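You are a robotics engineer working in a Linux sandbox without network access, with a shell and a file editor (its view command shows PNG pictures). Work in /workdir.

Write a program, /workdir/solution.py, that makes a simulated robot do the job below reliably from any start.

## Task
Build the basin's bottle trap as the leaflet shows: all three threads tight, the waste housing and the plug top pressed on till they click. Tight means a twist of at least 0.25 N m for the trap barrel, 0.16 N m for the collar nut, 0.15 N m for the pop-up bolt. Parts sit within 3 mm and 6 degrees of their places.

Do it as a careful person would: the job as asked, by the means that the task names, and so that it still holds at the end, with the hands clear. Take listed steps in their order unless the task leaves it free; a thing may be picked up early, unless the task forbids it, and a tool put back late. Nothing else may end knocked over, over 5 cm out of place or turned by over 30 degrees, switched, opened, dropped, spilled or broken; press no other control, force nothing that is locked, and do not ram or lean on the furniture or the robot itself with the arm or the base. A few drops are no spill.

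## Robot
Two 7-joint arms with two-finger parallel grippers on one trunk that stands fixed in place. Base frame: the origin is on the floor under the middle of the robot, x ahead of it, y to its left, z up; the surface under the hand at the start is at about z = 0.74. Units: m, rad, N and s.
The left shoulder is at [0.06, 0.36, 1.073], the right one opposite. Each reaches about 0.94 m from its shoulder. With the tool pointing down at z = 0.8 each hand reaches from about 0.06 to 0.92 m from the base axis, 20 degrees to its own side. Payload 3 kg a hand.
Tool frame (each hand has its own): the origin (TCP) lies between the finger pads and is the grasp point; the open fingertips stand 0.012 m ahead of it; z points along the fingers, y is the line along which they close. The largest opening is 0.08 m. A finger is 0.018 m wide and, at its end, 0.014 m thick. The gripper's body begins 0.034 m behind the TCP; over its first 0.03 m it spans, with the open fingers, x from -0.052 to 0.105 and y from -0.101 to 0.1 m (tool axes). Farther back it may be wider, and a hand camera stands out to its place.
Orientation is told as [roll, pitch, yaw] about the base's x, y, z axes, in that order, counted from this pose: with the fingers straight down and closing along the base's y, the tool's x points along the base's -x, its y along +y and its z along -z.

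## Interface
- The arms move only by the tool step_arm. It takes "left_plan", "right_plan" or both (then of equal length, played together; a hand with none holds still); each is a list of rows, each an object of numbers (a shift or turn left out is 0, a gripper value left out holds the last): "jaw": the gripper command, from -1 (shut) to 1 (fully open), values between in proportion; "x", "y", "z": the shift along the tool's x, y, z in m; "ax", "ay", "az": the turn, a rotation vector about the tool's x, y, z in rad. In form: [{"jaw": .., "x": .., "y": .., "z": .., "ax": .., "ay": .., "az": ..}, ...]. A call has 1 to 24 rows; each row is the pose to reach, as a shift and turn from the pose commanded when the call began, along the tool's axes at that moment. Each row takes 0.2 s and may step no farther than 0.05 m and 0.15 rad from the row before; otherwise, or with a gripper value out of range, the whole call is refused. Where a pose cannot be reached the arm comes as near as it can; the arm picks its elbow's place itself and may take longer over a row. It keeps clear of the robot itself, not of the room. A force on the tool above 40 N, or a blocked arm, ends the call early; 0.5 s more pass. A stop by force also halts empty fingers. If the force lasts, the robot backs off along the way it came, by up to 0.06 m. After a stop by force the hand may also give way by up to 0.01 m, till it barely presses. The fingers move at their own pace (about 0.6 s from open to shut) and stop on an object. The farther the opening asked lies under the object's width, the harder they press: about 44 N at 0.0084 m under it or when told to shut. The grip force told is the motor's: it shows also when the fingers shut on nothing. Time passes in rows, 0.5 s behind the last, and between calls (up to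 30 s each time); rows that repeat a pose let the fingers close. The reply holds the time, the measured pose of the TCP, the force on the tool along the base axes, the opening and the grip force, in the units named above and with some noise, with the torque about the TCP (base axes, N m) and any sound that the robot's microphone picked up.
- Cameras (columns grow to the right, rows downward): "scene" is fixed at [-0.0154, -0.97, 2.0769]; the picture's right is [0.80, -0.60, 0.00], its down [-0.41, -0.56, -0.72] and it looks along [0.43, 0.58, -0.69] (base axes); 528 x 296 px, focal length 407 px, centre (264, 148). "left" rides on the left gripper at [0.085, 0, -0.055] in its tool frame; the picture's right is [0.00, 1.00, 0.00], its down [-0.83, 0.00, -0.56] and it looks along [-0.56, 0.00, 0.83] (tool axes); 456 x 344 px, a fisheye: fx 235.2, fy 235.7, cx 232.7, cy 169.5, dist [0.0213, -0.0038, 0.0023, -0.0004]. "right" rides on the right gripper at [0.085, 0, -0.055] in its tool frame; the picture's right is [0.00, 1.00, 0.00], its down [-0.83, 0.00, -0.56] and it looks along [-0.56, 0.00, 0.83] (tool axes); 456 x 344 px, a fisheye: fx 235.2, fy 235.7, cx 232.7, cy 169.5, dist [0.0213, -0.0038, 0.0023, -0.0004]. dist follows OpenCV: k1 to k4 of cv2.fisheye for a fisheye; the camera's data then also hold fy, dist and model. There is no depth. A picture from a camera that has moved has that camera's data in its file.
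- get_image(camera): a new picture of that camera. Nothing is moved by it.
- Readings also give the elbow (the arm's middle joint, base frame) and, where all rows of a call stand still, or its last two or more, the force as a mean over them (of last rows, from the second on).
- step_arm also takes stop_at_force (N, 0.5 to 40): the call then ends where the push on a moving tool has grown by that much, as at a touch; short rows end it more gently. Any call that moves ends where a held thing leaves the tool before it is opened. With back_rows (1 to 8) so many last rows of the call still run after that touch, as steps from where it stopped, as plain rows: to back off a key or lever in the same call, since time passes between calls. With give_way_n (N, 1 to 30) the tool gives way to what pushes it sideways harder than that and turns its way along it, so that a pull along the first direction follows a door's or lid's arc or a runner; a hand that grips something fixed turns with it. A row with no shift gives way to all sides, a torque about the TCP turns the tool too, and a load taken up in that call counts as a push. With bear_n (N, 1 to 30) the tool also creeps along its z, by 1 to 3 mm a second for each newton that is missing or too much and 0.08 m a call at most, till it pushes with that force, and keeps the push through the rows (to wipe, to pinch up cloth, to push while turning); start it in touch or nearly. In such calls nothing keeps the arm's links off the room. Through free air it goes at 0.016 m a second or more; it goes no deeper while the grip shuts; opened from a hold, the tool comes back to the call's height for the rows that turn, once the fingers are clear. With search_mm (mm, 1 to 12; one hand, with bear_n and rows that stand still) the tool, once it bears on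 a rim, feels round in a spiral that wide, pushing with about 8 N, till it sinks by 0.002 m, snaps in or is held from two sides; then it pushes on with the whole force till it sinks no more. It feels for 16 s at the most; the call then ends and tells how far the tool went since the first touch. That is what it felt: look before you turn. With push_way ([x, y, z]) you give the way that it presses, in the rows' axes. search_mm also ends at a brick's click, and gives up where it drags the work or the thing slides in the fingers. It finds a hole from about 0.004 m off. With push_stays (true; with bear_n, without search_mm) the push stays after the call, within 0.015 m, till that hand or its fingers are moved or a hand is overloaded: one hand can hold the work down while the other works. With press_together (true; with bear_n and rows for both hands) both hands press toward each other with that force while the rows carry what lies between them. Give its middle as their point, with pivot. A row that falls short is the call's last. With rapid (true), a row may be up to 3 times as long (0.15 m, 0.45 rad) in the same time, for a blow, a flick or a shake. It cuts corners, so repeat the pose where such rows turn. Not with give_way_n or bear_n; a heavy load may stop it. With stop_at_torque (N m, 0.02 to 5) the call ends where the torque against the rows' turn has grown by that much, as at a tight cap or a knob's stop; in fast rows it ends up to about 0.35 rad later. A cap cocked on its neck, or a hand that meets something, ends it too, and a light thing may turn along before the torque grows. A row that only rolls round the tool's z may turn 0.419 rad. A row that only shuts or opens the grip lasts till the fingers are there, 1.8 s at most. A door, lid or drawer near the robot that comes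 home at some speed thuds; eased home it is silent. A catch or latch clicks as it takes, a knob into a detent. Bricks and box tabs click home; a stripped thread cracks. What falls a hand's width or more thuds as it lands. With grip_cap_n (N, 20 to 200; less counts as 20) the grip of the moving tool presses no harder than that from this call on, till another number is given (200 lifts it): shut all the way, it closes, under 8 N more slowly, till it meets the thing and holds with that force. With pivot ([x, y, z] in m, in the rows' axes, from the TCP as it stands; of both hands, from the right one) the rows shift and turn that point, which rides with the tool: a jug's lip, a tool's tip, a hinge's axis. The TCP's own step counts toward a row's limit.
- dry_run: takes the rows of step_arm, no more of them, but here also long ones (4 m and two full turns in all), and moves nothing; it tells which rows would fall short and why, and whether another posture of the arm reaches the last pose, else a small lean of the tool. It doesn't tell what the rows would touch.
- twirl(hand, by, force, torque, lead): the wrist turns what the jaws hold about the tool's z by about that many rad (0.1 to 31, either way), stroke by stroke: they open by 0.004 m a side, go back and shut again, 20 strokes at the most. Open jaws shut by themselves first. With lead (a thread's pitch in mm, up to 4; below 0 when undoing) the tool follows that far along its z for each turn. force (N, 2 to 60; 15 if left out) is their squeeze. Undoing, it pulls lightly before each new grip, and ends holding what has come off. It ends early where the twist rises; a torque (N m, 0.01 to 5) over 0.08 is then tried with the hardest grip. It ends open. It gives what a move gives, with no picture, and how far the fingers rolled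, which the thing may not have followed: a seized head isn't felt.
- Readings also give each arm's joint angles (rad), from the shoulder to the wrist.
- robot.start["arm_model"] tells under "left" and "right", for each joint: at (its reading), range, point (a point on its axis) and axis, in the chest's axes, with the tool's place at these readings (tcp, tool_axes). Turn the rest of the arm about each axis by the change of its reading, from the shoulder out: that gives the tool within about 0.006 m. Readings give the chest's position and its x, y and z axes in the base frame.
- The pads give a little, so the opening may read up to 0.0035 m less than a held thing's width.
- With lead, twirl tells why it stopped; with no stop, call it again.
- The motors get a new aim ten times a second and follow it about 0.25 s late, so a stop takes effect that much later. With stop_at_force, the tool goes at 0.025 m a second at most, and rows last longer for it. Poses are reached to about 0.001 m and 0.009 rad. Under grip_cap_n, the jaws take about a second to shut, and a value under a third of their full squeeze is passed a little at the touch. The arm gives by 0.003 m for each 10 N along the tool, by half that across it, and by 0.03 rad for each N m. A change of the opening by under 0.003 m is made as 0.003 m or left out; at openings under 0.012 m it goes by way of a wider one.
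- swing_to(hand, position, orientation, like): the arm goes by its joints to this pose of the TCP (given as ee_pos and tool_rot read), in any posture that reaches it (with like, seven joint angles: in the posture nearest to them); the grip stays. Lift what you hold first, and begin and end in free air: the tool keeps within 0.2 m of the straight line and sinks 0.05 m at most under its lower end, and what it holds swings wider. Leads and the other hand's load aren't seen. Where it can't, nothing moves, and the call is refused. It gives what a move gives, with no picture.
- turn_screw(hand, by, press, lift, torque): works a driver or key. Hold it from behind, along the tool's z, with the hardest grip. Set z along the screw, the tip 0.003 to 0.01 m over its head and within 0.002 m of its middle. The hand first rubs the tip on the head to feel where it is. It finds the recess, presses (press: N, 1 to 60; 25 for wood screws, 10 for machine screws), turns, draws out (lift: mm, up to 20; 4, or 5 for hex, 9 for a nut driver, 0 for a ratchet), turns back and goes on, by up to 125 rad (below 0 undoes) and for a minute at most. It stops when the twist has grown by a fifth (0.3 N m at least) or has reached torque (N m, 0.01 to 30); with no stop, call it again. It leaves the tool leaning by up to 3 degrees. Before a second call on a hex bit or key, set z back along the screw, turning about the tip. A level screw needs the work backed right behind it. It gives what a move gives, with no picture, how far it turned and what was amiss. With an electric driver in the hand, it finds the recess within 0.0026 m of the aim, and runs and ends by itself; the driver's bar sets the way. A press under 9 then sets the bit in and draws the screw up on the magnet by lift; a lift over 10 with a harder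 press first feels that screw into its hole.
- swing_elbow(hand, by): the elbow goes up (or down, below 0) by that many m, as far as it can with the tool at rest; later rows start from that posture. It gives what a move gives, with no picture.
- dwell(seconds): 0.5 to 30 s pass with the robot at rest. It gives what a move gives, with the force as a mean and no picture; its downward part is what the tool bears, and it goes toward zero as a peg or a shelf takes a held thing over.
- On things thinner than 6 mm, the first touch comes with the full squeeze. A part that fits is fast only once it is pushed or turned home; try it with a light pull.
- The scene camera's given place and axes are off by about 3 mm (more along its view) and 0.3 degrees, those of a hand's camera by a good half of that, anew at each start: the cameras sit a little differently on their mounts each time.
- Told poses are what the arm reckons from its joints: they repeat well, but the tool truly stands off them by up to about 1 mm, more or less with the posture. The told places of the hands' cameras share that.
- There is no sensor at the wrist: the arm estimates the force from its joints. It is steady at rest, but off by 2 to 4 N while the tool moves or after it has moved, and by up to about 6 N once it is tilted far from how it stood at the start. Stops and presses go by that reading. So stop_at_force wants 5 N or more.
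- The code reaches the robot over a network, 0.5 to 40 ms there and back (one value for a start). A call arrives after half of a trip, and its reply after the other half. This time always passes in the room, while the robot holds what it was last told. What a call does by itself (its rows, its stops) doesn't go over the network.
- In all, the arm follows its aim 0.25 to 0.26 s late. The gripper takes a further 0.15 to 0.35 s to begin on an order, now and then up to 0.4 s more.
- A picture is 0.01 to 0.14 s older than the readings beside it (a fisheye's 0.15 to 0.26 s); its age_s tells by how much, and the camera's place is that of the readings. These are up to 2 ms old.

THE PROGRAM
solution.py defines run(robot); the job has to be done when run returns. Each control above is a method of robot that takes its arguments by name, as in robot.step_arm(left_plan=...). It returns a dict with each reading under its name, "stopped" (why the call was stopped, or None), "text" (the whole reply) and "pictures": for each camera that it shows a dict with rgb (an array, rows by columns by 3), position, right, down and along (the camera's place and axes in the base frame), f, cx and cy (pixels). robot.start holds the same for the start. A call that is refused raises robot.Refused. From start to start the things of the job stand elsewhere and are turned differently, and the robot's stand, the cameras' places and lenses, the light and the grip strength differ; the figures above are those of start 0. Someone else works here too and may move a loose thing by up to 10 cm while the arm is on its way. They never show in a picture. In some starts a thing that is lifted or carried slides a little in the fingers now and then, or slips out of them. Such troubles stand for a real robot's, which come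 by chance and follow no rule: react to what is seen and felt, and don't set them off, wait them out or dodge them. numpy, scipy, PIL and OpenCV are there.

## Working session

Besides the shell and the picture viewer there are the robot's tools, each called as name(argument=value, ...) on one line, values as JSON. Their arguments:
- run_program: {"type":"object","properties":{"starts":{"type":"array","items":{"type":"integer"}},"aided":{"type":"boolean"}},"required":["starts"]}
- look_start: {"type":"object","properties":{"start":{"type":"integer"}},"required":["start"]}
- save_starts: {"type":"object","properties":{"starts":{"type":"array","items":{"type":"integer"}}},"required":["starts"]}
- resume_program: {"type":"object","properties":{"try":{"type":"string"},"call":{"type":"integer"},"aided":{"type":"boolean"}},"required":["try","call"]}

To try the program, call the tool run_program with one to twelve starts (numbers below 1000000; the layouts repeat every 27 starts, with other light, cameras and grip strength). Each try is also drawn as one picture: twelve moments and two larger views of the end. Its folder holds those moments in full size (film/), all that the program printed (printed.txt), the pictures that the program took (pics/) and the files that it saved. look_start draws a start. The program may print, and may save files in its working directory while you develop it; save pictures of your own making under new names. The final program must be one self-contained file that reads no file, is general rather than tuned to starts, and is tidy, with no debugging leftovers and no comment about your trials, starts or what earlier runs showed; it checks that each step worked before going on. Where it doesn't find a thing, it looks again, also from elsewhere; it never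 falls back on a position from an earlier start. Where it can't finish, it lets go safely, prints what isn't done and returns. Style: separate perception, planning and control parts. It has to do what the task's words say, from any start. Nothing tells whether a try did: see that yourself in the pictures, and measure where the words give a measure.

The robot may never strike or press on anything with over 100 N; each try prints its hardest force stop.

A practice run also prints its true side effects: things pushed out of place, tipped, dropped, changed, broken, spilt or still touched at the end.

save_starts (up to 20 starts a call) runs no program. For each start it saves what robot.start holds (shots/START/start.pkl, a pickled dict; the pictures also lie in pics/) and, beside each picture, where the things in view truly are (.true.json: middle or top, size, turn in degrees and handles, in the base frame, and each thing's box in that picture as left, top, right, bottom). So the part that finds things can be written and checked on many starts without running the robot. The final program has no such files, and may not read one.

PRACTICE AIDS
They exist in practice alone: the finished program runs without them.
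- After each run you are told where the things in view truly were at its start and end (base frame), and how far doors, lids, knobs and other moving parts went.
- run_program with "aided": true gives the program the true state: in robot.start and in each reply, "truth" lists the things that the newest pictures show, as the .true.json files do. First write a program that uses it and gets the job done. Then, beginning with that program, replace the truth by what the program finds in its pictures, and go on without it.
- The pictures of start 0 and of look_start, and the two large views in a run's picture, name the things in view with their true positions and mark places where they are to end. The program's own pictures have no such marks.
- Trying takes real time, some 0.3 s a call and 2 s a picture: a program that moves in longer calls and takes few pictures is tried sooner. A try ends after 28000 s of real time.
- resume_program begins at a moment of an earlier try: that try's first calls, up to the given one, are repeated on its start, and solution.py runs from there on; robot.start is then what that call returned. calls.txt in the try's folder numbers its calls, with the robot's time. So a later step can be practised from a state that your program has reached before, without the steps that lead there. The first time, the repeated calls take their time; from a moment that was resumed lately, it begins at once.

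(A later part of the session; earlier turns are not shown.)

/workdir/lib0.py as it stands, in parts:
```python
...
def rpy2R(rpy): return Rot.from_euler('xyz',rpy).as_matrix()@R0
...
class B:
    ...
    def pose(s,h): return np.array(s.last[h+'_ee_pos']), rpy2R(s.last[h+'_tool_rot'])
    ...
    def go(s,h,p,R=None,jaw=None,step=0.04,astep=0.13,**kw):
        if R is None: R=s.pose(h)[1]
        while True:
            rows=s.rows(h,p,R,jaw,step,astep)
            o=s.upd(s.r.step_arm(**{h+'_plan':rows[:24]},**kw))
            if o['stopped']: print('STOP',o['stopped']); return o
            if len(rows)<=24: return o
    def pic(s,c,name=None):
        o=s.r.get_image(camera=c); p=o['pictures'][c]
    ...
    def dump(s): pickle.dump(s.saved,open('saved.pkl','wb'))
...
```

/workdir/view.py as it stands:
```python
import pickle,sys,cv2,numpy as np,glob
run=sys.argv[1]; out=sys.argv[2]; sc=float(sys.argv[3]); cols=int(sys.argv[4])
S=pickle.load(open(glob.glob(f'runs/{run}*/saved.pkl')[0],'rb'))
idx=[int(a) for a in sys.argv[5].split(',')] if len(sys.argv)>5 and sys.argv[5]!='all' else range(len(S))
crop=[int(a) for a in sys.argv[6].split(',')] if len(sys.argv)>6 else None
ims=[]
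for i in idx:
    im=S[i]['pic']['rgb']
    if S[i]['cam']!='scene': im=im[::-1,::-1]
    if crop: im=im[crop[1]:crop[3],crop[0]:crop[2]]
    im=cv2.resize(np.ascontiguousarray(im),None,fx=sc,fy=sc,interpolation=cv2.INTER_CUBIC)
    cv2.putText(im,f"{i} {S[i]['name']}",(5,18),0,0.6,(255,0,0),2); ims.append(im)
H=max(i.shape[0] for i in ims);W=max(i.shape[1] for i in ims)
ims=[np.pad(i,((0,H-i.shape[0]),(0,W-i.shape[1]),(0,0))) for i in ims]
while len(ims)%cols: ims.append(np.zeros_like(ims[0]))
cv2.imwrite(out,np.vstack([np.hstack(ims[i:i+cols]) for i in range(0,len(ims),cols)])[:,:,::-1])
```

View /workdir/tmp/a.png

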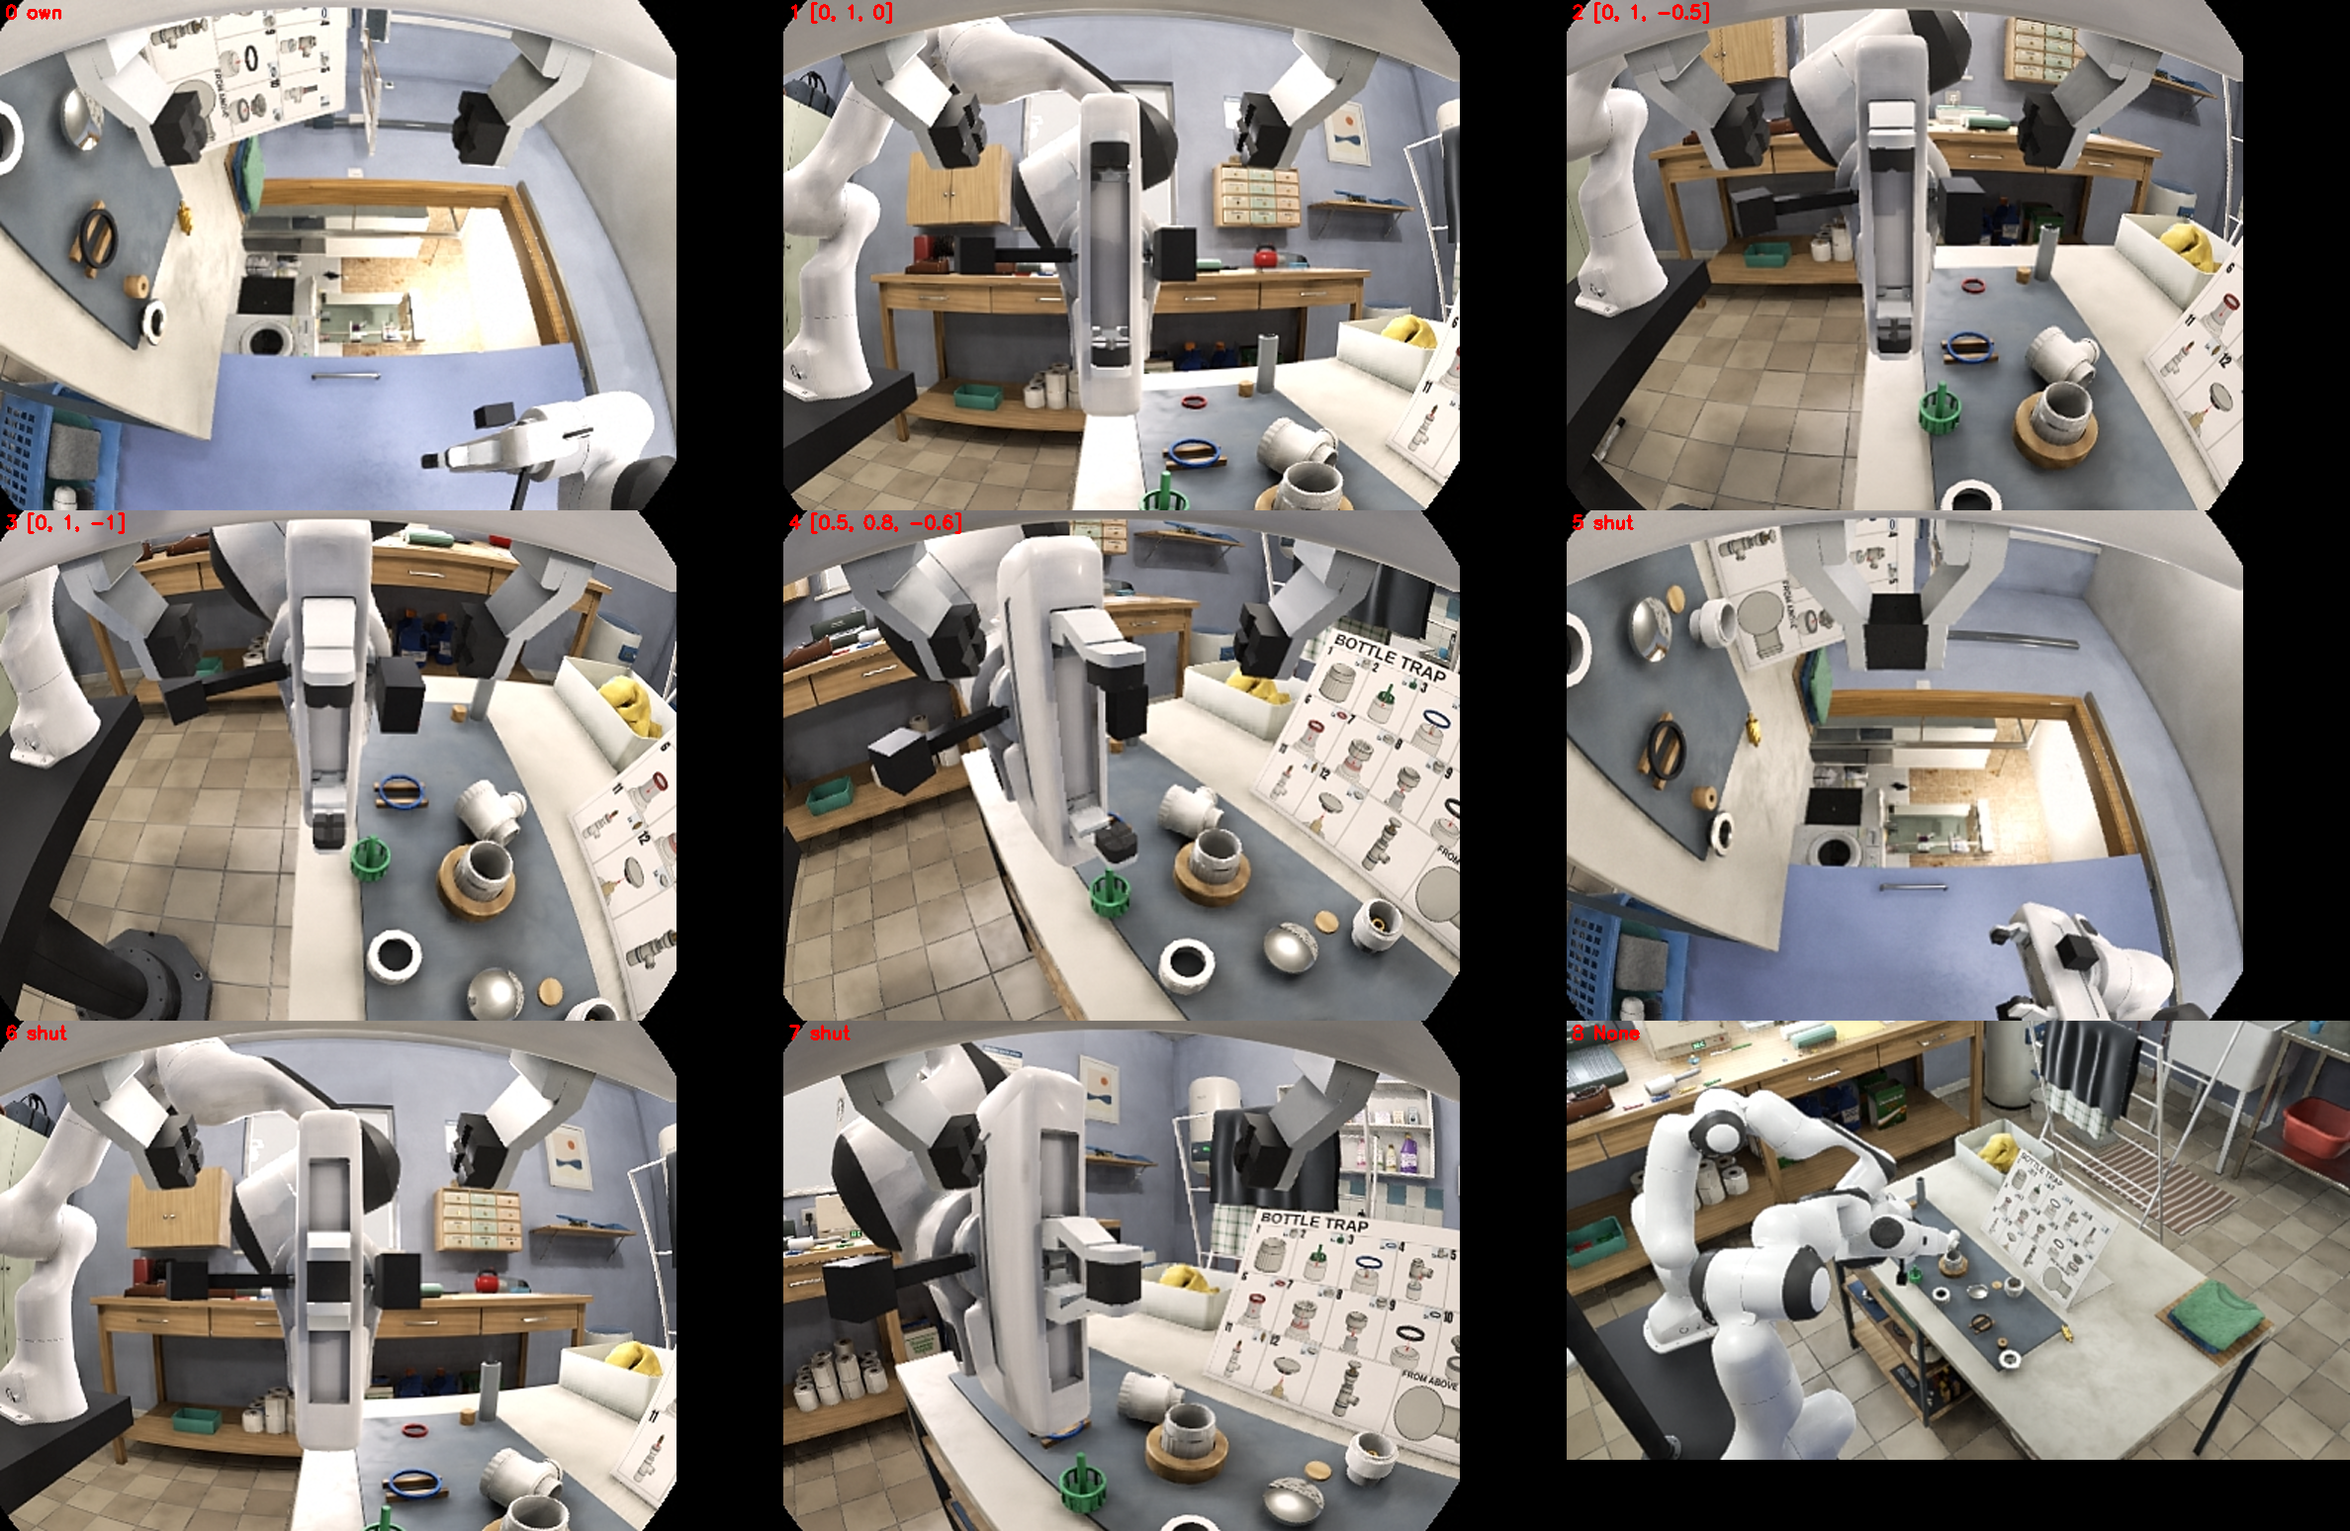

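```bash
cd /workdir; python3 - <<'E'
import pickle,cv2,numpy as np
S=pickle.load(open('runs/006_start0/saved.pkl','rb'))
def c(i,x,y,w=40):
    im=S[i]['pic']['rgb'][::-1,::-1][y-w:y+w,x-w:x+w].astype(float)/255
    return (cv2.resize(im**0.5,None,fx=6,fy=6,interpolation=cv2.INTER_CUBIC).clip(0,1)*255).astype(np.uint8)
a=np.hstack([c(3,222,215),c(4,225,220),c(2,220,222),c(3,222,115)]); b=np.hstack([c(1,115,90),c(1,330,90),c(5,222,85),c(7,225,175)])
cv2.imwrite('tmp/a.png',np.vstack([a,b])[:,:,::-1])
E
```

```text
(no output)
```

View /workdir/tmp/a.png

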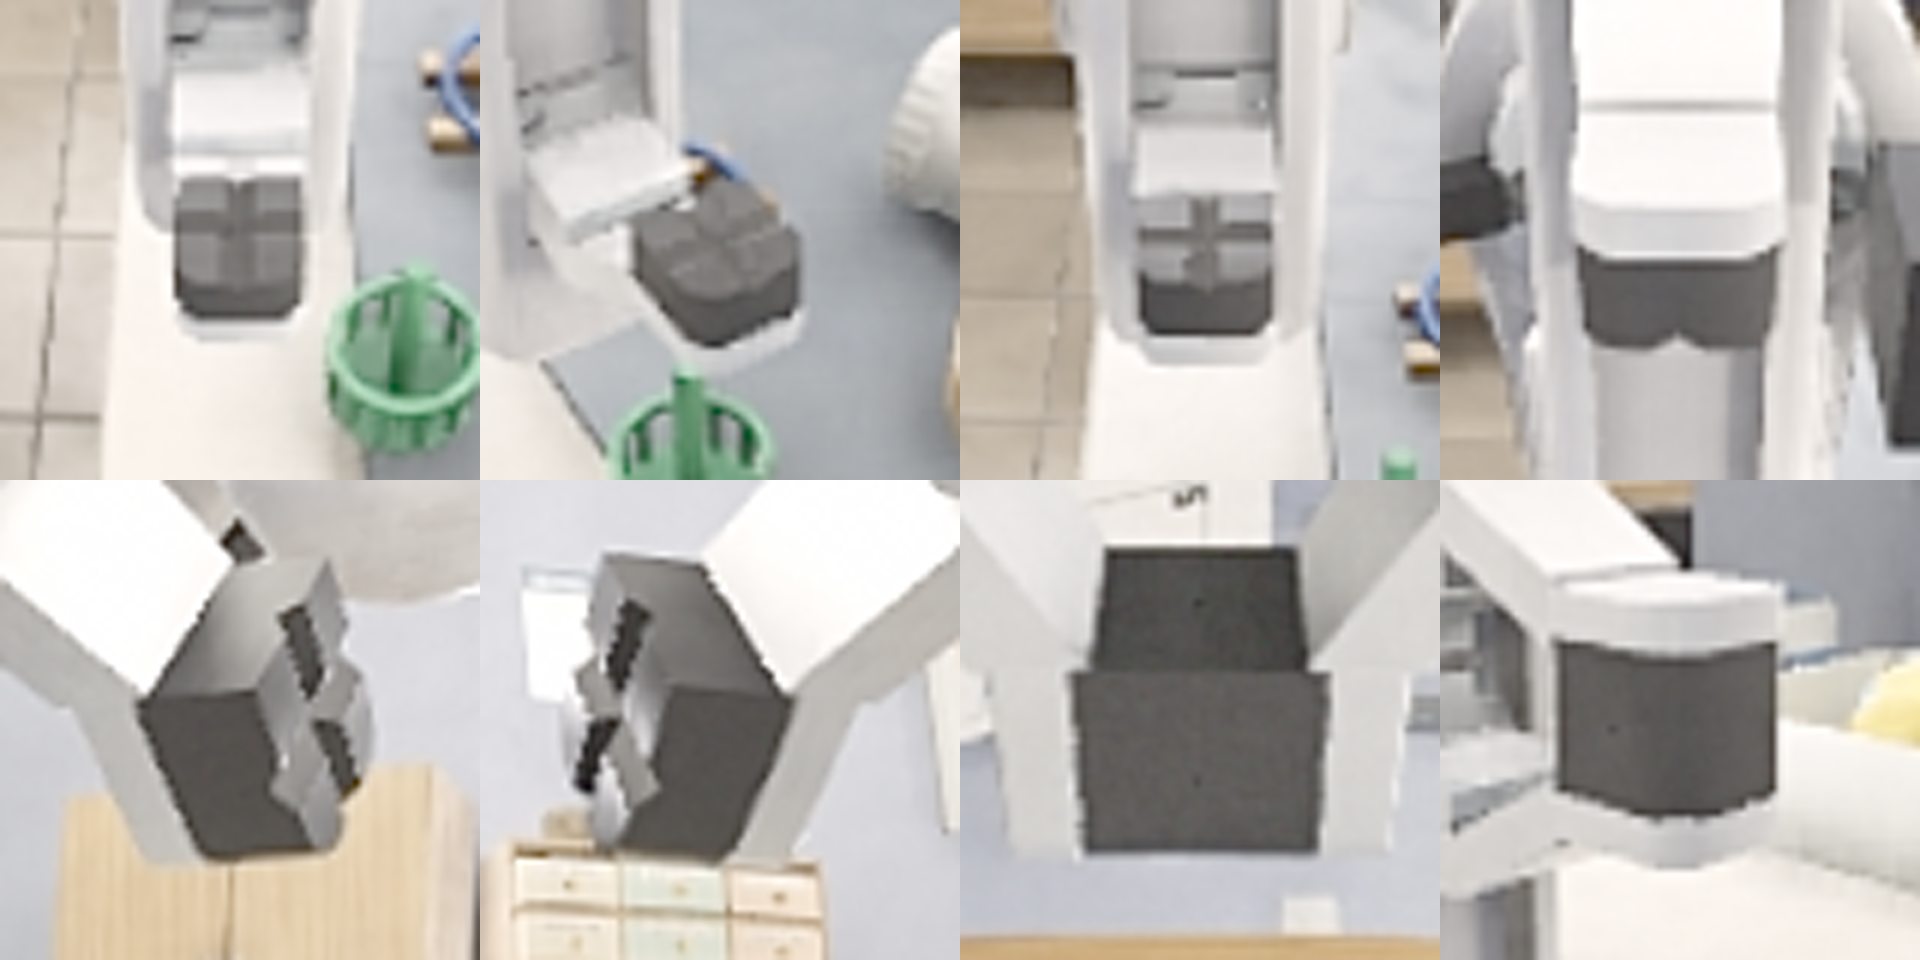

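```bash
cd /workdir; cat > geo.py <<'E'
import numpy as np, cv2, pickle, glob
from scipy.spatial.transform import Rotation as Rot
class Cam:
    def __init__(s,pic,dp=(0,0,0),dr=(0,0,0)):
        R=np.stack([pic['right'],pic['down'],pic['along']],1); u,_,v=np.linalg.svd(R); R=u@v
        s.p=np.array(pic['position'])+R@np.array(dp,float); s.R=R@Rot.from_rotvec(dr).as_matrix()
        s.f=np.array([pic['f'],pic.get('fy',pic['f'])]); s.c=np.array([pic['cx'],pic['cy']]); s.k=pic.get('dist'); s.rgb=pic['rgb']
    def proj(s,P):
        q=(np.asarray(P)-s.p)@s.R
        if s.k is None: return q[...,:2]/q[...,2:]*s.f+s.c
        r=np.hypot(q[...,0],q[...,1])+1e-12; t=np.arctan2(r,q[...,2]); t2=t*t
        td=t*(1+t2*(s.k[0]+t2*(s.k[1]+t2*(s.k[2]+t2*s.k[3]))))
        return q[...,:2]*(td/r)[...,None]*s.f+s.c
    def ray(s,uv):
        m=(np.asarray(uv,float)-s.c)/s.f; td=np.hypot(m[...,0],m[...,1])+1e-12; t=td.copy()
        for _ in range(8):
            t2=t*t; t=td/(1+t2*(s.k[0]+t2*(s.k[1]+t2*(s.k[2]+t2*s.k[3]))))
        return np.concatenate([m*(np.sin(t)/td)[...,None],np.cos(t)[...,None]],-1)@s.R.T
    def plane(s,o,ex,ey,nx,ny,res):
        gx,gy=np.meshgrid((np.arange(nx)-nx/2)*res,(np.arange(ny)-ny/2)*res)
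        uv=s.proj(np.array(o)+gx[...,None]*np.array(ex)+gy[...,None]*np.array(ey)).astype(np.float32)
        return cv2.remap(s.rgb,uv[...,0],uv[...,1],cv2.INTER_CUBIC)
def load(run): return pickle.load(open(glob.glob(f'/workdir/runs/{run}*/saved.pkl')[0],'rb'))
E
cat > lib1.py <<'E'
class C(B):
    def st(s,h,tag=''):
        L=s.last; extra=[l for l in s.o['text'].split('\n') if not l.startswith(('time_s','left_','right_','chest','left joints','right joints'))]
        print(f"[{s.n}] {tag} t={L['time_s']} p={L[h+'_ee_pos']} r={L[h+'_tool_rot']} F={L[h+'_contact_force']} T={L[h+'_wrist_torque']} w={L[h+'_width']} g={L[h+'_finger_force']}",*extra,s.o['stopped'] or '')
    def upd(s,o):
        s.n+=1; return B.upd(s,o)
    def pic(s,c,name=None):
        s.n+=1; p=B.pic(s,c,name); s.last['truth']=s.saved[-1]['truth']; return p
    def truth(s,n,h=None):
        if h: s.pic(h,n)
        for t in s.last['truth']:
            if t['name']==n:
                print('   TRUTH',n,t['centre'],'yaw',t['yaw'],'tilt',t['tilt'],t['foot_top_z']); return t
        print('   TRUTH',n,'not seen')
    def fine(s,h,p,R=None,**kw):
        if R is None: R=s.pose(h)[1]
        s.go(h,p,R,**kw)
        for i in range(3):
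            q,Q=s.pose(h)
            if np.linalg.norm(q-p)<0.0004 and np.linalg.norm(Rot.from_matrix(Q.T@R).as_rotvec())<0.005: break
            s.go(h,p,R)
    def jaw(s,h,w,**kw):
        return s.upd(s.r.step_arm(**{h+'_plan':[dict(jaw=float(np.clip(w/0.04-1,-1,1)))]},**kw))
    def rel(s,h,d,step=0.02,**kw):
        return s.go(h,s.pose(h)[0]+np.array(d),None,step=step,**kw)
    def over(s,h,p,R,z=0.92):
        q=s.pose(h)[0]
        if q[2]<z-0.002: s.go(h,[q[0],q[1],z])
        s.go(h,[p[0],p[1],z],R)
    def call(s,name,**kw): return s.upd(getattr(s.r,name)(**kw))
def W(w): return float(np.clip(w/0.04-1,-1,1))
def yawR(y): return rpy2R([0,0,y])
E
cat > e4.py <<'E'
def run(robot):
    b=C(robot); h='left'
    b.go('right',[0.5,-0.35,1.05],yawR(0))
    B0=np.array([0.74,0.07,0])
    c=np.array(b.truth('hair sieve')['centre'])
    b.over(h,c,yawR(0),0.88); b.jaw(h,0.03)
    c=np.array(b.truth('hair sieve',h)['centre'])
    b.fine(h,[c[0]+0.001,c[1],0.806],yawR(0)); b.st(h,'at'); b.pic(h,'at')
    b.jaw(h,0.0); b.st(h,'grip'); b.truth('hair sieve',h)
    b.over(h,B0,yawR(0),0.88); b.truth('hair sieve',h)
    b.fine(h,[B0[0],B0[1],0.868],yawR(0)); b.st(h,'above'); b.truth('hair sieve',h)
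    b.rel(h,[0,0,-0.07],step=0.005,stop_at_force=6); b.st(h,'down'); b.truth('hair sieve',h)
    b.jaw(h,0.012); b.st(h,'open'); b.rel(h,[0,0,0.05]); b.truth('hair sieve',h)
    # seal by outer grip
    c=np.array(b.truth('base seal')['centre']) if b.truth('base seal') else np.array([0.672,0.205,0.759])
    b.over(h,c,yawR(0),0.87); b.jaw(h,0.07); b.truth('base seal',h)
    b.fine(h,[c[0],c[1],0.757+0.012],yawR(0)); b.st(h,'at'); b.pic(h,'at')
    for w in (0.06,0.057,0.054,0.051,0.048):
        b.jaw(h,w,grip_cap_n=20); b.st(h,f'grip {w}'); b.truth('base seal',h)
    b.rel(h,[0,0,0.03]); b.st(h,'lift'); b.truth('base seal',h)
    b.rel(h,[0,0,-0.03]); b.jaw(h,0.07); b.rel(h,[0,0,0.05]); b.truth('base seal',h)
    b.dump()
E
cat lib0.py lib1.py e4.py > solution.py
```

```text
(no output)
```

run_program(starts=[0], aided=true)

```text
start 0: the program ran to its end; ended at 36 s after 47 calls; force stops 1, the hardest at 40 N; side effects: none; picture: runs/007_start0/film.png
truly, at the start (base frame, m): hair sieve middle [0.623, 0.103, 0.777], turned -169.0 degrees; base seal middle [0.672, 0.205, 0.759], turned -90.0 degrees; dip tube middle [0.842, 0.393, 0.797], turned -134.0 degrees; tube washer middle [0.708, 0.365, 0.751], turned 75.0 degrees; waste gasket middle [0.672, -0.155, 0.76], turned -90.0 degrees; strainer flange middle [0.652, -0.299, 0.757], turned 88.0 degrees; trap barrel middle [0.788, 0.154, 0.772], turned 26.0 degrees; collar nut middle [0.64, -0.006, 0.758], turned -40.0 degrees; waste housing middle [0.824, -0.115, 0.769], turned -34.0 degrees; pop-up bolt middle [0.84, -0.322, 0.751], turned 157.0 degrees; plug top middle [0.733, -0.058, 0.758], turned -174.0 degrees; trap base middle [0.74, 0.07, 0.776], turned -90.0 degrees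; grey draining board middle [0.74, 0.07, 0.755], turned -90.0 degrees; bottle trap leaflet middle [1.007, -0.049, 0.873], turned -93.0 degrees
truly, at the end (base frame, m): hair sieve middle [0.74, 0.069, 0.781], turned -171.0 degrees; base seal middle [0.671, 0.205, 0.759], turned -90.0 degrees; dip tube middle [0.842, 0.393, 0.797], turned -134.0 degrees; tube washer middle [0.708, 0.365, 0.751], turned 75.0 degrees; waste gasket middle [0.672, -0.155, 0.76], turned -90.0 degrees; strainer flange middle [0.652, -0.299, 0.757], turned 88.0 degrees; trap barrel middle [0.788, 0.154, 0.773], turned 26.0 degrees; collar nut middle [0.64, -0.006, 0.758], turned -40.0 degrees; waste housing middle [0.824, -0.115, 0.769], turned -34.0 degrees; pop-up bolt middle [0.84, -0.322, 0.751], turned 157.0 degrees; plug top middle [0.733, -0.058, 0.758], turned -174.0 degrees; trap base middle [0.739, 0.07, 0.776], turned -88.0 degrees; grey draining board middle [0.74, 0.07, 0.755], turned -90.0 degrees; green draining board middle [0.94, 0.134, 0.602], turned 180.0 degrees; dust filter middle [0.635, 0.204, 0.422], turned 180.0 degrees; bottle trap leaflet middle [1.007, -0.049, 0.873], turned -93.0 degrees
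ol got
[20] down t=18.6 p=[0.7402, 0.07, 0.8132] r=[0.002, 0.0, 0.0] F=[0.7, 0.9, 0.9] T=[-0.08, -0.09, 0.15] w=0.0069 g=44.6 stopped in row 13 (left hand): the force on the tool changed by as much as was asked; the commanded pose now lies on the row's line, as far along as the tool got stopped in row 13 (left hand): the force on the tool changed by as much as was asked; the commanded pose now lies on the row's line, as far along as the tool got
   TRUTH hair sieve [0.74, 0.07, 0.781] yaw -170.0 tilt 0 [0.752, 0.81]
[22] open t=20.5 p=[0.7393, 0.0699, 0.813] r=[-0.004, 0.004, 0.0] F=[0.4, 0.5, -0.3] T=[-0.08, -0.11, 0.16] w=0.0117 g=0.0 
   TRUTH hair sieve [0.74, 0.069, 0.781] yaw -171.0 tilt 0 [0.752, 0.81]
   TRUTH base seal [0.672, 0.205, 0.759] yaw -90.0 tilt 0 [0.757, 0.762]
   TRUTH base seal [0.672, 0.205, 0.759] yaw -90.0 tilt 0 [0.757, 0.762]
   TRUTH base seal [0.672, 0.205, 0.759] yaw -90.0 tilt 0 [0.757, 0.762]
[30] at t=27.0 p=[0.6719, 0.2049, 0.7689] r=[-0.002, 0.002, 0.0] F=[0.8, -0.2, 0.4] T=[0.11, -0.04, -0.08] w=0.0699 g=0.0 
[32] grip 0.06 t=28.2 p=[0.6719, 0.2054, 0.7695] r=[-0.002, 0.0, 0.0] F=[1.7, -0.9, 1.5] T=[0.19, -0.02, -0.11] w=0.0597 g=0.0 
   TRUTH base seal [0.672, 0.205, 0.759] yaw -90.0 tilt 0 [0.757, 0.762]
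[34] grip 0.057 t=28.9 p=[0.6719, 0.2054, 0.7695] r=[-0.002, 0.0, 0.0] F=[1.6, -0.8, 1.6] T=[0.21, -0.03, -0.11] w=0.0569 g=1.0 
   TRUTH base seal [0.672, 0.205, 0.759] yaw -90.0 tilt 0 [0.757, 0.762]
[36] grip 0.054 t=30.1 p=[0.6719, 0.2054, 0.7695] r=[-0.002, 0.0, 0.0] F=[1.7, -0.9, 1.5] T=[0.2, -0.02, -0.12] w=0.0539 g=0.2 
   TRUTH base seal [0.672, 0.205, 0.759] yaw -90.0 tilt 0 [0.757, 0.762]
[38] grip 0.051 t=31.0 p=[0.6719, 0.2054, 0.7695] r=[-0.002, 0.0, 0.0] F=[1.6, -0.9, 1.5] T=[0.2, -0.02, -0.12] w=0.0512 g=0.4 
   TRUTH base seal [0.672, 0.205, 0.759] yaw -90.0 tilt 0 [0.757, 0.762]
[40] grip 0.048 t=32.1 p=[0.6719, 0.2054, 0.7695] r=[-0.002, 0.0, 0.0] F=[1.6, -0.9, 1.5] T=[0.21, -0.04, -0.12] w=0.0483 g=0.4 
   TRUTH base seal [0.672, 0.205, 0.759] yaw -90.0 tilt 0 [0.757, 0.762]
[42] lift t=33.1 p=[0.6715, 0.2055, 0.7997] r=[-0.002, 0.0, 0.0] F=[0.6, 0.3, 1.2] T=[0.05, -0.13, 0.02] w=0.0481 g=0.0 
   TRUTH base seal [0.671, 0.205, 0.759] yaw -90.0 tilt 0 [0.757, 0.762]
STOP stopped in row 2 (left hand): the force on the tool passed its limit at 40 N (the readings are from after the stop); the commanded pose is now the measured one
   TRUTH base seal [0.671, 0.205, 0.759] yaw -90.0 tilt 0 [0.757, 0.762]
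```

```bash
cd /workdir; cat runs/007*/printed.txt | head -24; python3 view.py 007 tmp/a.png 1.6 5 all 103,30,343,260
```

```text
   TRUTH hair sieve [0.623, 0.103, 0.777] yaw -169.0 tilt 0 [0.748, 0.806]
   TRUTH hair sieve [0.623, 0.103, 0.777] yaw -169.0 tilt 0 [0.748, 0.806]
[8] at t=9.0 p=[0.6233, 0.1033, 0.8051] r=[-0.002, 0.0, 0.0] F=[1.3, 0.0, -0.3] T=[0.02, 0.01, 0.24] w=0.0297 g=0.0 
[10] grip t=10.1 p=[0.6234, 0.1034, 0.8052] r=[-0.002, 0.0, 0.0] F=[1.4, 0.0, -0.3] T=[0.01, 0.01, 0.24] w=0.0069 g=44.3 
   TRUTH hair sieve [0.623, 0.103, 0.777] yaw -169.0 tilt 0 [0.748, 0.806]
   TRUTH hair sieve [0.74, 0.069, 0.847] yaw -170.0 tilt 0 [0.818, 0.876]
[18] above t=15.4 p=[0.7404, 0.07, 0.8678] r=[0.002, 0.0, 0.0] F=[2.0, -0.4, 1.4] T=[0.09, 0.08, 0.04] w=0.0069 g=44.0 
   TRUTH hair sieve [0.74, 0.069, 0.836] yaw -170.0 tilt 0 [0.807, 0.865]
STOP stopped in row 13 (left hand): the force on the tool changed by as much as was asked; the commanded pose now lies on the row's line, as far along as the tool got
[20] down t=18.6 p=[0.7402, 0.07, 0.8132] r=[0.002, 0.0, 0.0] F=[0.7, 0.9, 0.9] T=[-0.08, -0.09, 0.15] w=0.0069 g=44.6 stopped in row 13 (left hand): the force on the tool changed by as much as was asked; the commanded pose now lies on the row's line, as far along as the tool got stopped in row 13 (left hand): the force on the tool changed by as much as was asked; the commanded pose now lies on the row's line, as far along as the tool got
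   TRUTH hair sieve [0.74, 0.07, 0.781] yaw -170.0 tilt 0 [0.752, 0.81]
[22] open t=20.5 p=[0.7393, 0.0699, 0.813] r=[-0.004, 0.004, 0.0] F=[0.4, 0.5, -0.3] T=[-0.08, -0.11, 0.16] w=0.0117 g=0.0 
   TRUTH hair sieve [0.74, 0.069, 0.781] yaw -171.0 tilt 0 [0.752, 0.81]
   TRUTH base seal [0.672, 0.205, 0.759] yaw -90.0 tilt 0 [0.757, 0.762]
   TRUTH base seal [0.672, 0.205, 0.759] yaw -90.0 tilt 0 [0.757, 0.762]
   TRUTH base seal [0.672, 0.205, 0.759] yaw -90.0 tilt 0 [0.757, 0.762]
[30] at t=27.0 p=[0.6719, 0.2049, 0.7689] r=[-0.002, 0.002, 0.0] F=[0.8, -0.2, 0.4] T=[0.11, -0.04, -0.08] w=0.0699 g=0.0 
[32] grip 0.06 t=28.2 p=[0.6719, 0.2054, 0.7695] r=[-0.002, 0.0, 0.0] F=[1.7, -0.9, 1.5] T=[0.19, -0.02, -0.11] w=0.0597 g=0.0 
   TRUTH base seal [0.672, 0.205, 0.759] yaw -90.0 tilt 0 [0.757, 0.762]
[34] grip 0.057 t=28.9 p=[0.6719, 0.2054, 0.7695] r=[-0.002, 0.0, 0.0] F=[1.6, -0.8, 1.6] T=[0.21, -0.03, -0.11] w=0.0569 g=1.0 
   TRUTH base seal [0.672, 0.205, 0.759] yaw -90.0 tilt 0 [0.757, 0.762]
[36] grip 0.054 t=30.1 p=[0.6719, 0.2054, 0.7695] r=[-0.002, 0.0, 0.0] F=[1.7, -0.9, 1.5] T=[0.2, -0.02, -0.12] w=0.0539 g=0.2 
   TRUTH base seal [0.672, 0.205, 0.759] yaw -90.0 tilt 0 [0.757, 0.762]
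[38] grip 0.051 t=31.0 p=[0.6719, 0.2054, 0.7695] r=[-0.002, 0.0, 0.0] F=[1.6, -0.9, 1.5] T=[0.2, -0.02, -0.12] w=0.0512 g=0.4 
```

View /workdir/tmp/a.png

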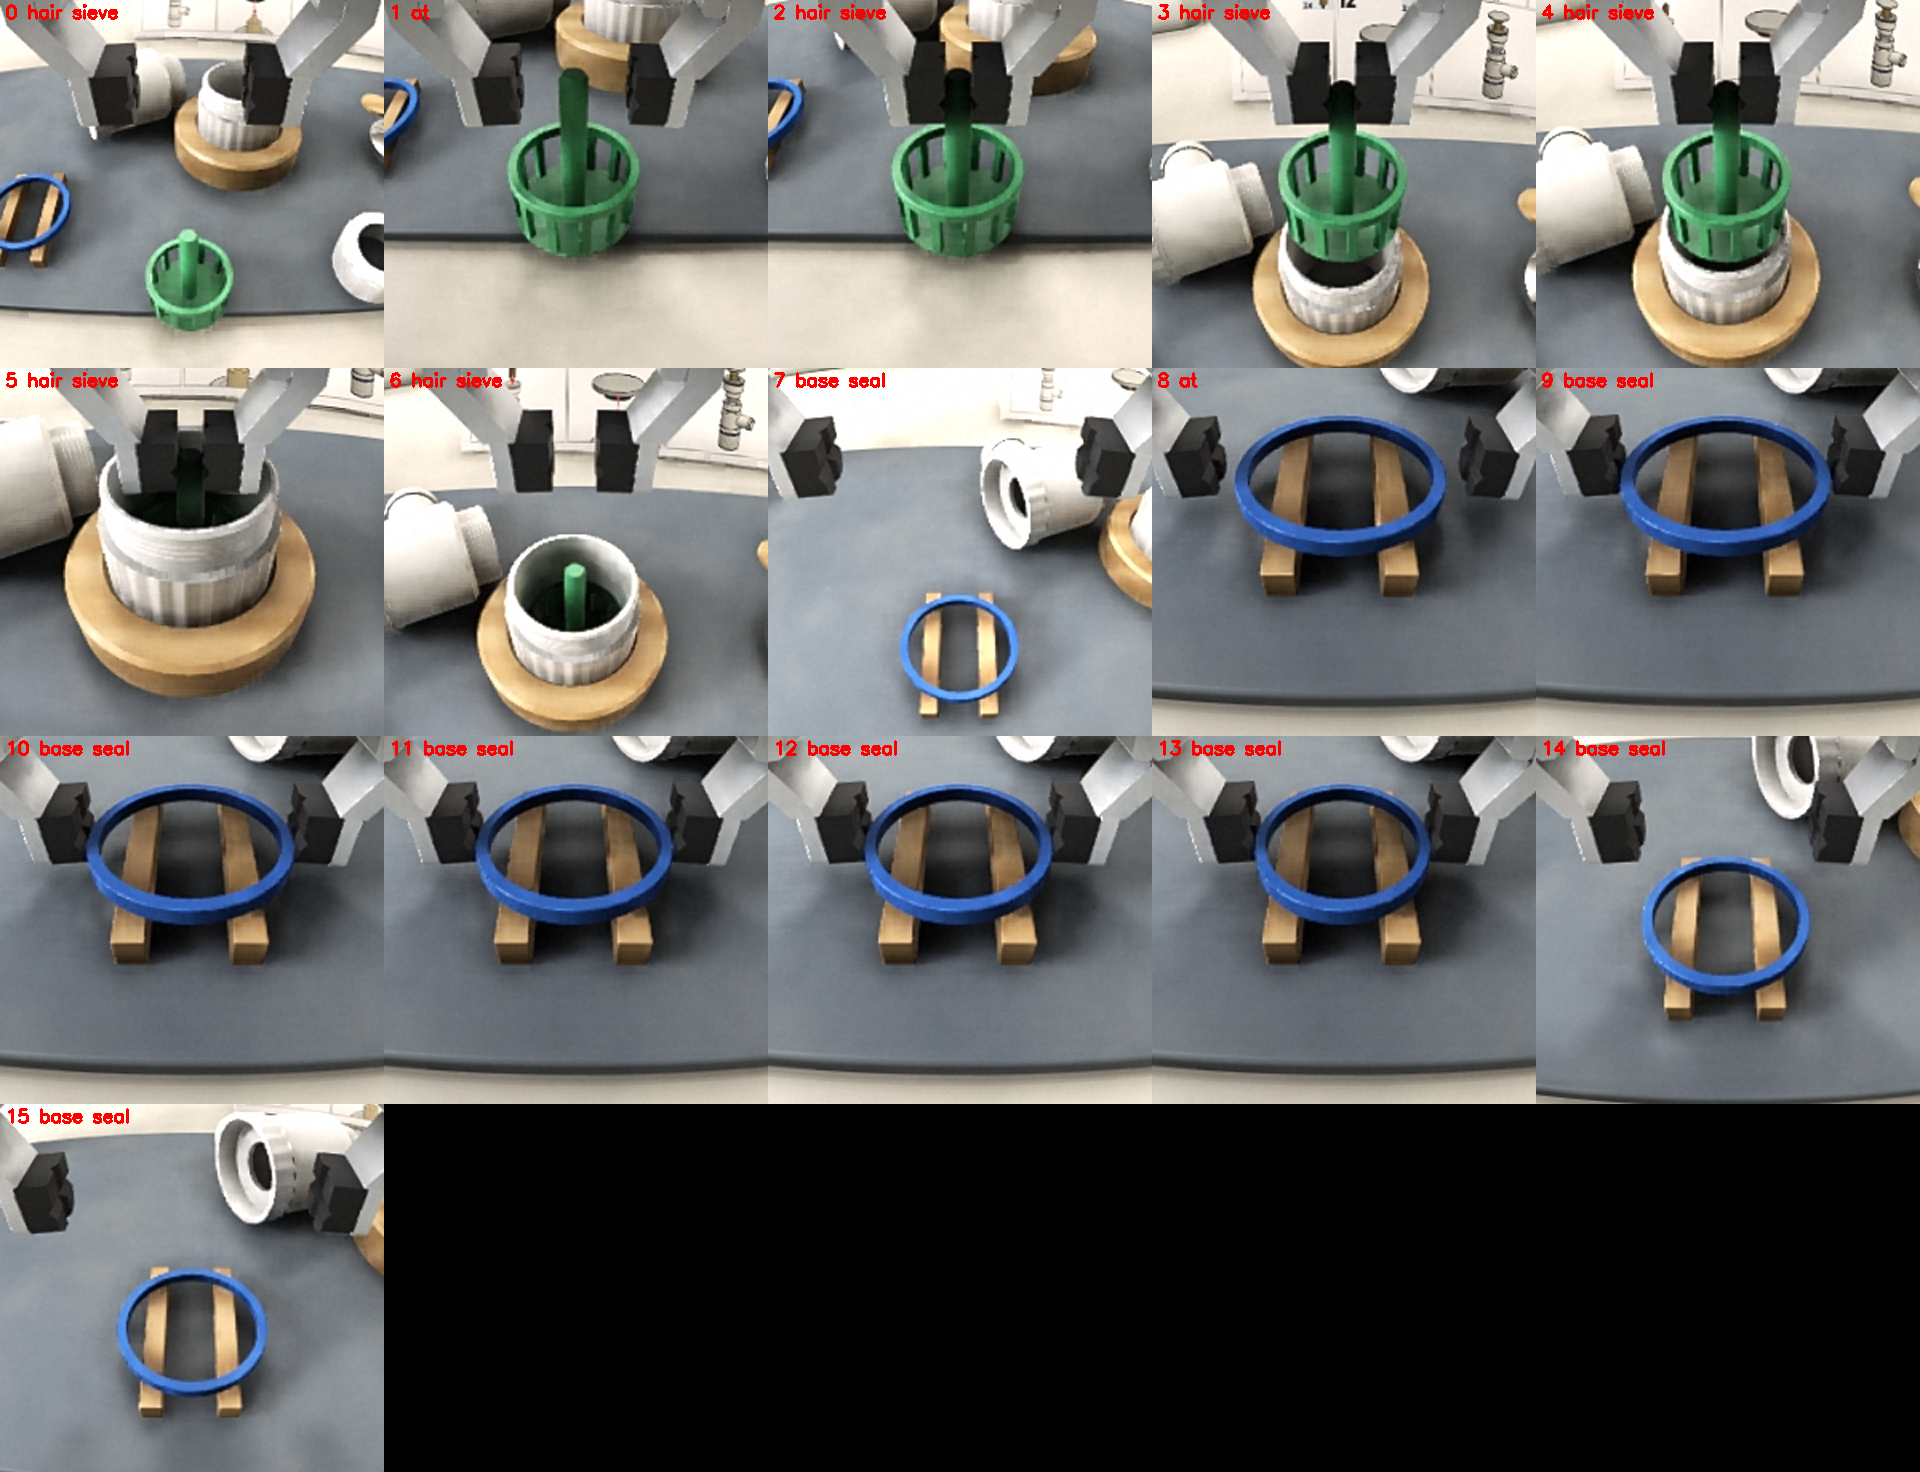

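```bash
cd /workdir; python3 - <<'E'
s=open('lib1.py').read()
s=s.replace("*extra,s.o['stopped'] or '')","*[e[:230] for e in extra])")
open('lib1.py','w').write(s)
s=open('lib0.py').read()
s=s.replace("if o['stopped']: print('STOP',o['stopped']); return o","if o['stopped']:\n                if 'limit' in o['stopped'] or 'as much as was asked' not in o['stopped']: print('STOP',o['stopped'][:150])\n                return o")
open('lib0.py','w').write(s)
E
cat > e5.py <<'E'
def run(robot):
    b=C(robot); h='left'
    B0=np.array([0.74,0.07,0])
    b.over(h,[0.72,0.28,0],yawR(0),0.82); b.jaw(h,0.03); b.fine(h,[0.72,0.28,0.768],yawR(0))
    b.rel(h,[0,0,-0.015],step=0.001,stop_at_force=5); b.st(h,'board touch')
    b.call('dwell',seconds=0.5); b.st(h)
    b.rel(h,[0,0,-0.002]); b.st(h,'press');b.rel(h,[0,0,-0.002]); b.st(h,'press')
    c=np.array([0.672,0.205+0.0272,0.759])
    b.over(h,c,yawR(0),0.83); b.jaw(h,0.014)
    b.fine(h,[c[0]+0.002,c[1],0.7705],yawR(0)); b.st(h,'at'); b.pic(h,'at')
    b.jaw(h,0.0,grip_cap_n=20); b.st(h,f'grip'); b.truth('base seal',h)
    b.rel(h,[0,0,0.03]); b.st(h,'lift'); t=b.truth('base seal',h)
    off=np.array(t['centre'])-b.pose(h)[0]; print(off)
    b.over(h,B0-off,yawR(0),0.85); b.fine(h,[B0[0]-off[0],B0[1]-off[1],0.823],yawR(0)); b.st(h,'above'); b.truth('base seal',h); b.truth('trap base')
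    b.rel(h,[0,0,-0.02],step=0.002,stop_at_force=5); b.st(h,'down'); b.truth('base seal',h)
    b.rel(h,[0,0,0.0005]); b.jaw(h,0.012); b.st(h,'open'); b.truth('base seal',h); b.rel(h,[0,0,0.04]); b.truth('base seal',h)
    b.jaw(h,0.08); b.fine(h,[0.74,0.07,0.87],yawR(0)); b.fine(h,[0.74,0.07,0.8085],yawR(0)); b.jaw(h,0,grip_cap_n=200); b.st(h,'base grip'); b.truth('trap base',h)
    b.upd(robot.step_arm(left_plan=[dict(az=0.03*i) for i in range(1,16)],stop_at_torque=0.4)); b.st(h,'twist'); b.truth('trap base',h)
    b.upd(robot.step_arm(left_plan=[dict(az=-0.03*i) for i in range(1,20)],stop_at_torque=0.4)); b.st(h,'twist back'); b.truth('trap base',h)
    b.upd(robot.step_arm(left_plan=[dict(az=0.03*i) for i in range(1,3)])); b.st(h,'twist');
    b.rel(h,[0,0,0.012],step=0.002,stop_at_force=10); b.st(h,'lift'); b.truth('trap base',h); b.truth('grey draining board')
    b.dump()
E
cat lib0.py lib1.py e5.py > solution.py
```

```text
(no output)
```

resume_program(try="007_start0", call=24, aided=true)

```text
start 0: the program ran to its end; ended at 71 s after 49 calls; force stops 1, the hardest at 40 N; side effects: bt base is still touched; picture: runs/008_start0/film.png
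truly, at the start (base frame, m): hair sieve middle [0.623, 0.103, 0.777], turned -169.0 degrees; base seal middle [0.672, 0.205, 0.759], turned -90.0 degrees; dip tube middle [0.842, 0.393, 0.797], turned -134.0 degrees; tube washer middle [0.708, 0.365, 0.751], turned 75.0 degrees; waste gasket middle [0.672, -0.155, 0.76], turned -90.0 degrees; strainer flange middle [0.652, -0.299, 0.757], turned 88.0 degrees; trap barrel middle [0.788, 0.154, 0.772], turned 26.0 degrees; collar nut middle [0.64, -0.006, 0.758], turned -40.0 degrees; waste housing middle [0.824, -0.115, 0.769], turned -34.0 degrees; pop-up bolt middle [0.84, -0.322, 0.751], turned 157.0 degrees; plug top middle [0.733, -0.058, 0.758], turned -174.0 degrees; trap base middle [0.74, 0.07, 0.776], turned -90.0 degrees; grey draining board middle [0.74, 0.07, 0.755], turned -90.0 degrees; bottle trap leaflet middle [1.007, -0.049, 0.873], turned -93.0 degrees
truly, at the end (base frame, m): hair sieve middle [0.74, 0.069, 0.793], turned -167.0 degrees; base seal middle [0.74, 0.069, 0.804], turned -88.0 degrees; dip tube middle [0.842, 0.393, 0.797], turned -134.0 degrees; tube washer middle [0.708, 0.365, 0.751], turned 75.0 degrees; waste gasket middle [0.672, -0.155, 0.76], turned -90.0 degrees; strainer flange middle [0.652, -0.299, 0.757], turned 88.0 degrees; trap barrel middle [0.788, 0.154, 0.773], turned 26.0 degrees; collar nut middle [0.64, -0.006, 0.758], turned -40.0 degrees; waste housing middle [0.824, -0.115, 0.769], turned -34.0 degrees; pop-up bolt middle [0.84, -0.322, 0.751], turned 157.0 degrees; plug top middle [0.733, -0.058, 0.758], turned -174.0 degrees; trap base middle [0.74, 0.07, 0.788], turned -85.0 degrees; grey draining board middle [0.74, 0.07, 0.755], turned -90.0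 degrees; bottle trap leaflet middle [1.007, -0.049, 0.873], turned -93.0 degrees; green draining board middle [0.94, 0.134, 0.602], turned 180.0 degrees; face disc middle [0.632, 0.072, 0.43], turned 180.0 degrees
se seal [0.673, 0.205, 0.76] yaw -89.0 tilt 0 [0.757, 0.762]
[18] lift t=39.7 p=[0.6735, 0.2324, 0.8006] r=[0.002, 0.002, 0.0] F=[0.7, -0.2, -0.7] T=[0.11, 0.0, -0.02] w=0.0036 g=23.0 stops so far: 1, the hardest at 40 N
   TRUTH base seal [0.673, 0.205, 0.789] yaw -89.0 tilt 0 [0.787, 0.792]
[-0.0005 -0.0274 -0.0116]
[25] above t=45.0 p=[0.7409, 0.0974, 0.8231] r=[-0.002, -0.002, 0.0] F=[1.2, 0.5, -0.8] T=[-0.12, 0.06, 0.03] w=0.0036 g=22.9 stops so far: 1, the hardest at 40 N
   TRUTH base seal [0.74, 0.07, 0.812] yaw -89.0 tilt 0 [0.809, 0.815]
   TRUTH trap base [0.739, 0.07, 0.776] yaw -88.0 tilt 0 [0.748, 0.804]
[27] down t=46.7 p=[0.741, 0.0974, 0.8161] r=[0.0, -0.002, 0.0] F=[0.0, 0.0, 1.4] T=[-0.07, 0.03, 0.04] w=0.0036 g=22.5 stops so far: 1, the hardest at 40 N stopped in row 6 (left hand): the force on the tool changed by as much as was asked; the commanded pose now lies on the row's line, as far along as the tool got
   TRUTH base seal [0.74, 0.07, 0.805] yaw -89.0 tilt 0 [0.803, 0.808]
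[30] open t=48.6 p=[0.7409, 0.0974, 0.8161] r=[-0.002, -0.002, 0.0] F=[0.1, 0.0, 1.2] T=[-0.06, 0.02, 0.04] w=0.0115 g=0.0 stops so far: 1, the hardest at 40 N
   TRUTH base seal [0.74, 0.069, 0.792] yaw -91.0 tilt 0 [0.79, 0.795]
   TRUTH base seal [0.74, 0.069, 0.792] yaw -91.0 tilt 0 [0.79, 0.795]
[41] base grip t=59.3 p=[0.7401, 0.0703, 0.8088] r=[-0.002, -0.002, 0.002] F=[0.8, 0.9, -0.7] T=[0.02, 0.04, -0.08] w=0.049 g=43.9 stops so far: 1, the hardest at 40 N
   TRUTH trap base [0.739, 0.07, 0.776] yaw -88.0 tilt 0 [0.748, 0.804]
[43] twist t=63.6 p=[0.7399, 0.0705, 0.8088] r=[0.0, 0.002, -0.453] F=[0.6, 0.1, 0.4] T=[0.04, -0.01, 0.01] w=0.049 g=43.8 stops so far: 1, the hardest at 40 N
   TRUTH trap base [0.739, 0.07, 0.776] yaw -114.0 tilt 0 [0.748, 0.804]
[45] twist back t=68.0 p=[0.7399, 0.0702, 0.8089] r=[0.001, 0.0, 0.113] F=[0.6, 1.9, 0.2] T=[-0.02, -0.11, 0.14] w=0.049 g=44.0 stops so far: 1, the hardest at 40 N
   TRUTH trap base [0.739, 0.07, 0.776] yaw -82.0 tilt 0 [0.748, 0.804]
[47] twist t=68.9 p=[0.74, 0.0699, 0.8089] r=[0.002, -0.002, 0.059] F=[0.2, 0.6, -1.0] T=[-0.02, -0.11, 0.16] w=0.049 g=44.5 stops so far: 1, the hardest at 40 N
[48] lift t=70.8 p=[0.7396, 0.0703, 0.8207] r=[0.002, -0.002, 0.059] F=[2.8, 0.0, -2.0] T=[0.06, 0.22, 0.05] w=0.049 g=44.2 stops so far: 1, the hardest at 40 N
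   TRUTH trap base [0.74, 0.07, 0.788] yaw -85.0 tilt 1 [0.759, 0.816]
   TRUTH grey draining board [0.74, 0.07, 0.755] yaw -90.0 tilt 0 [0.74, 0.77]
```

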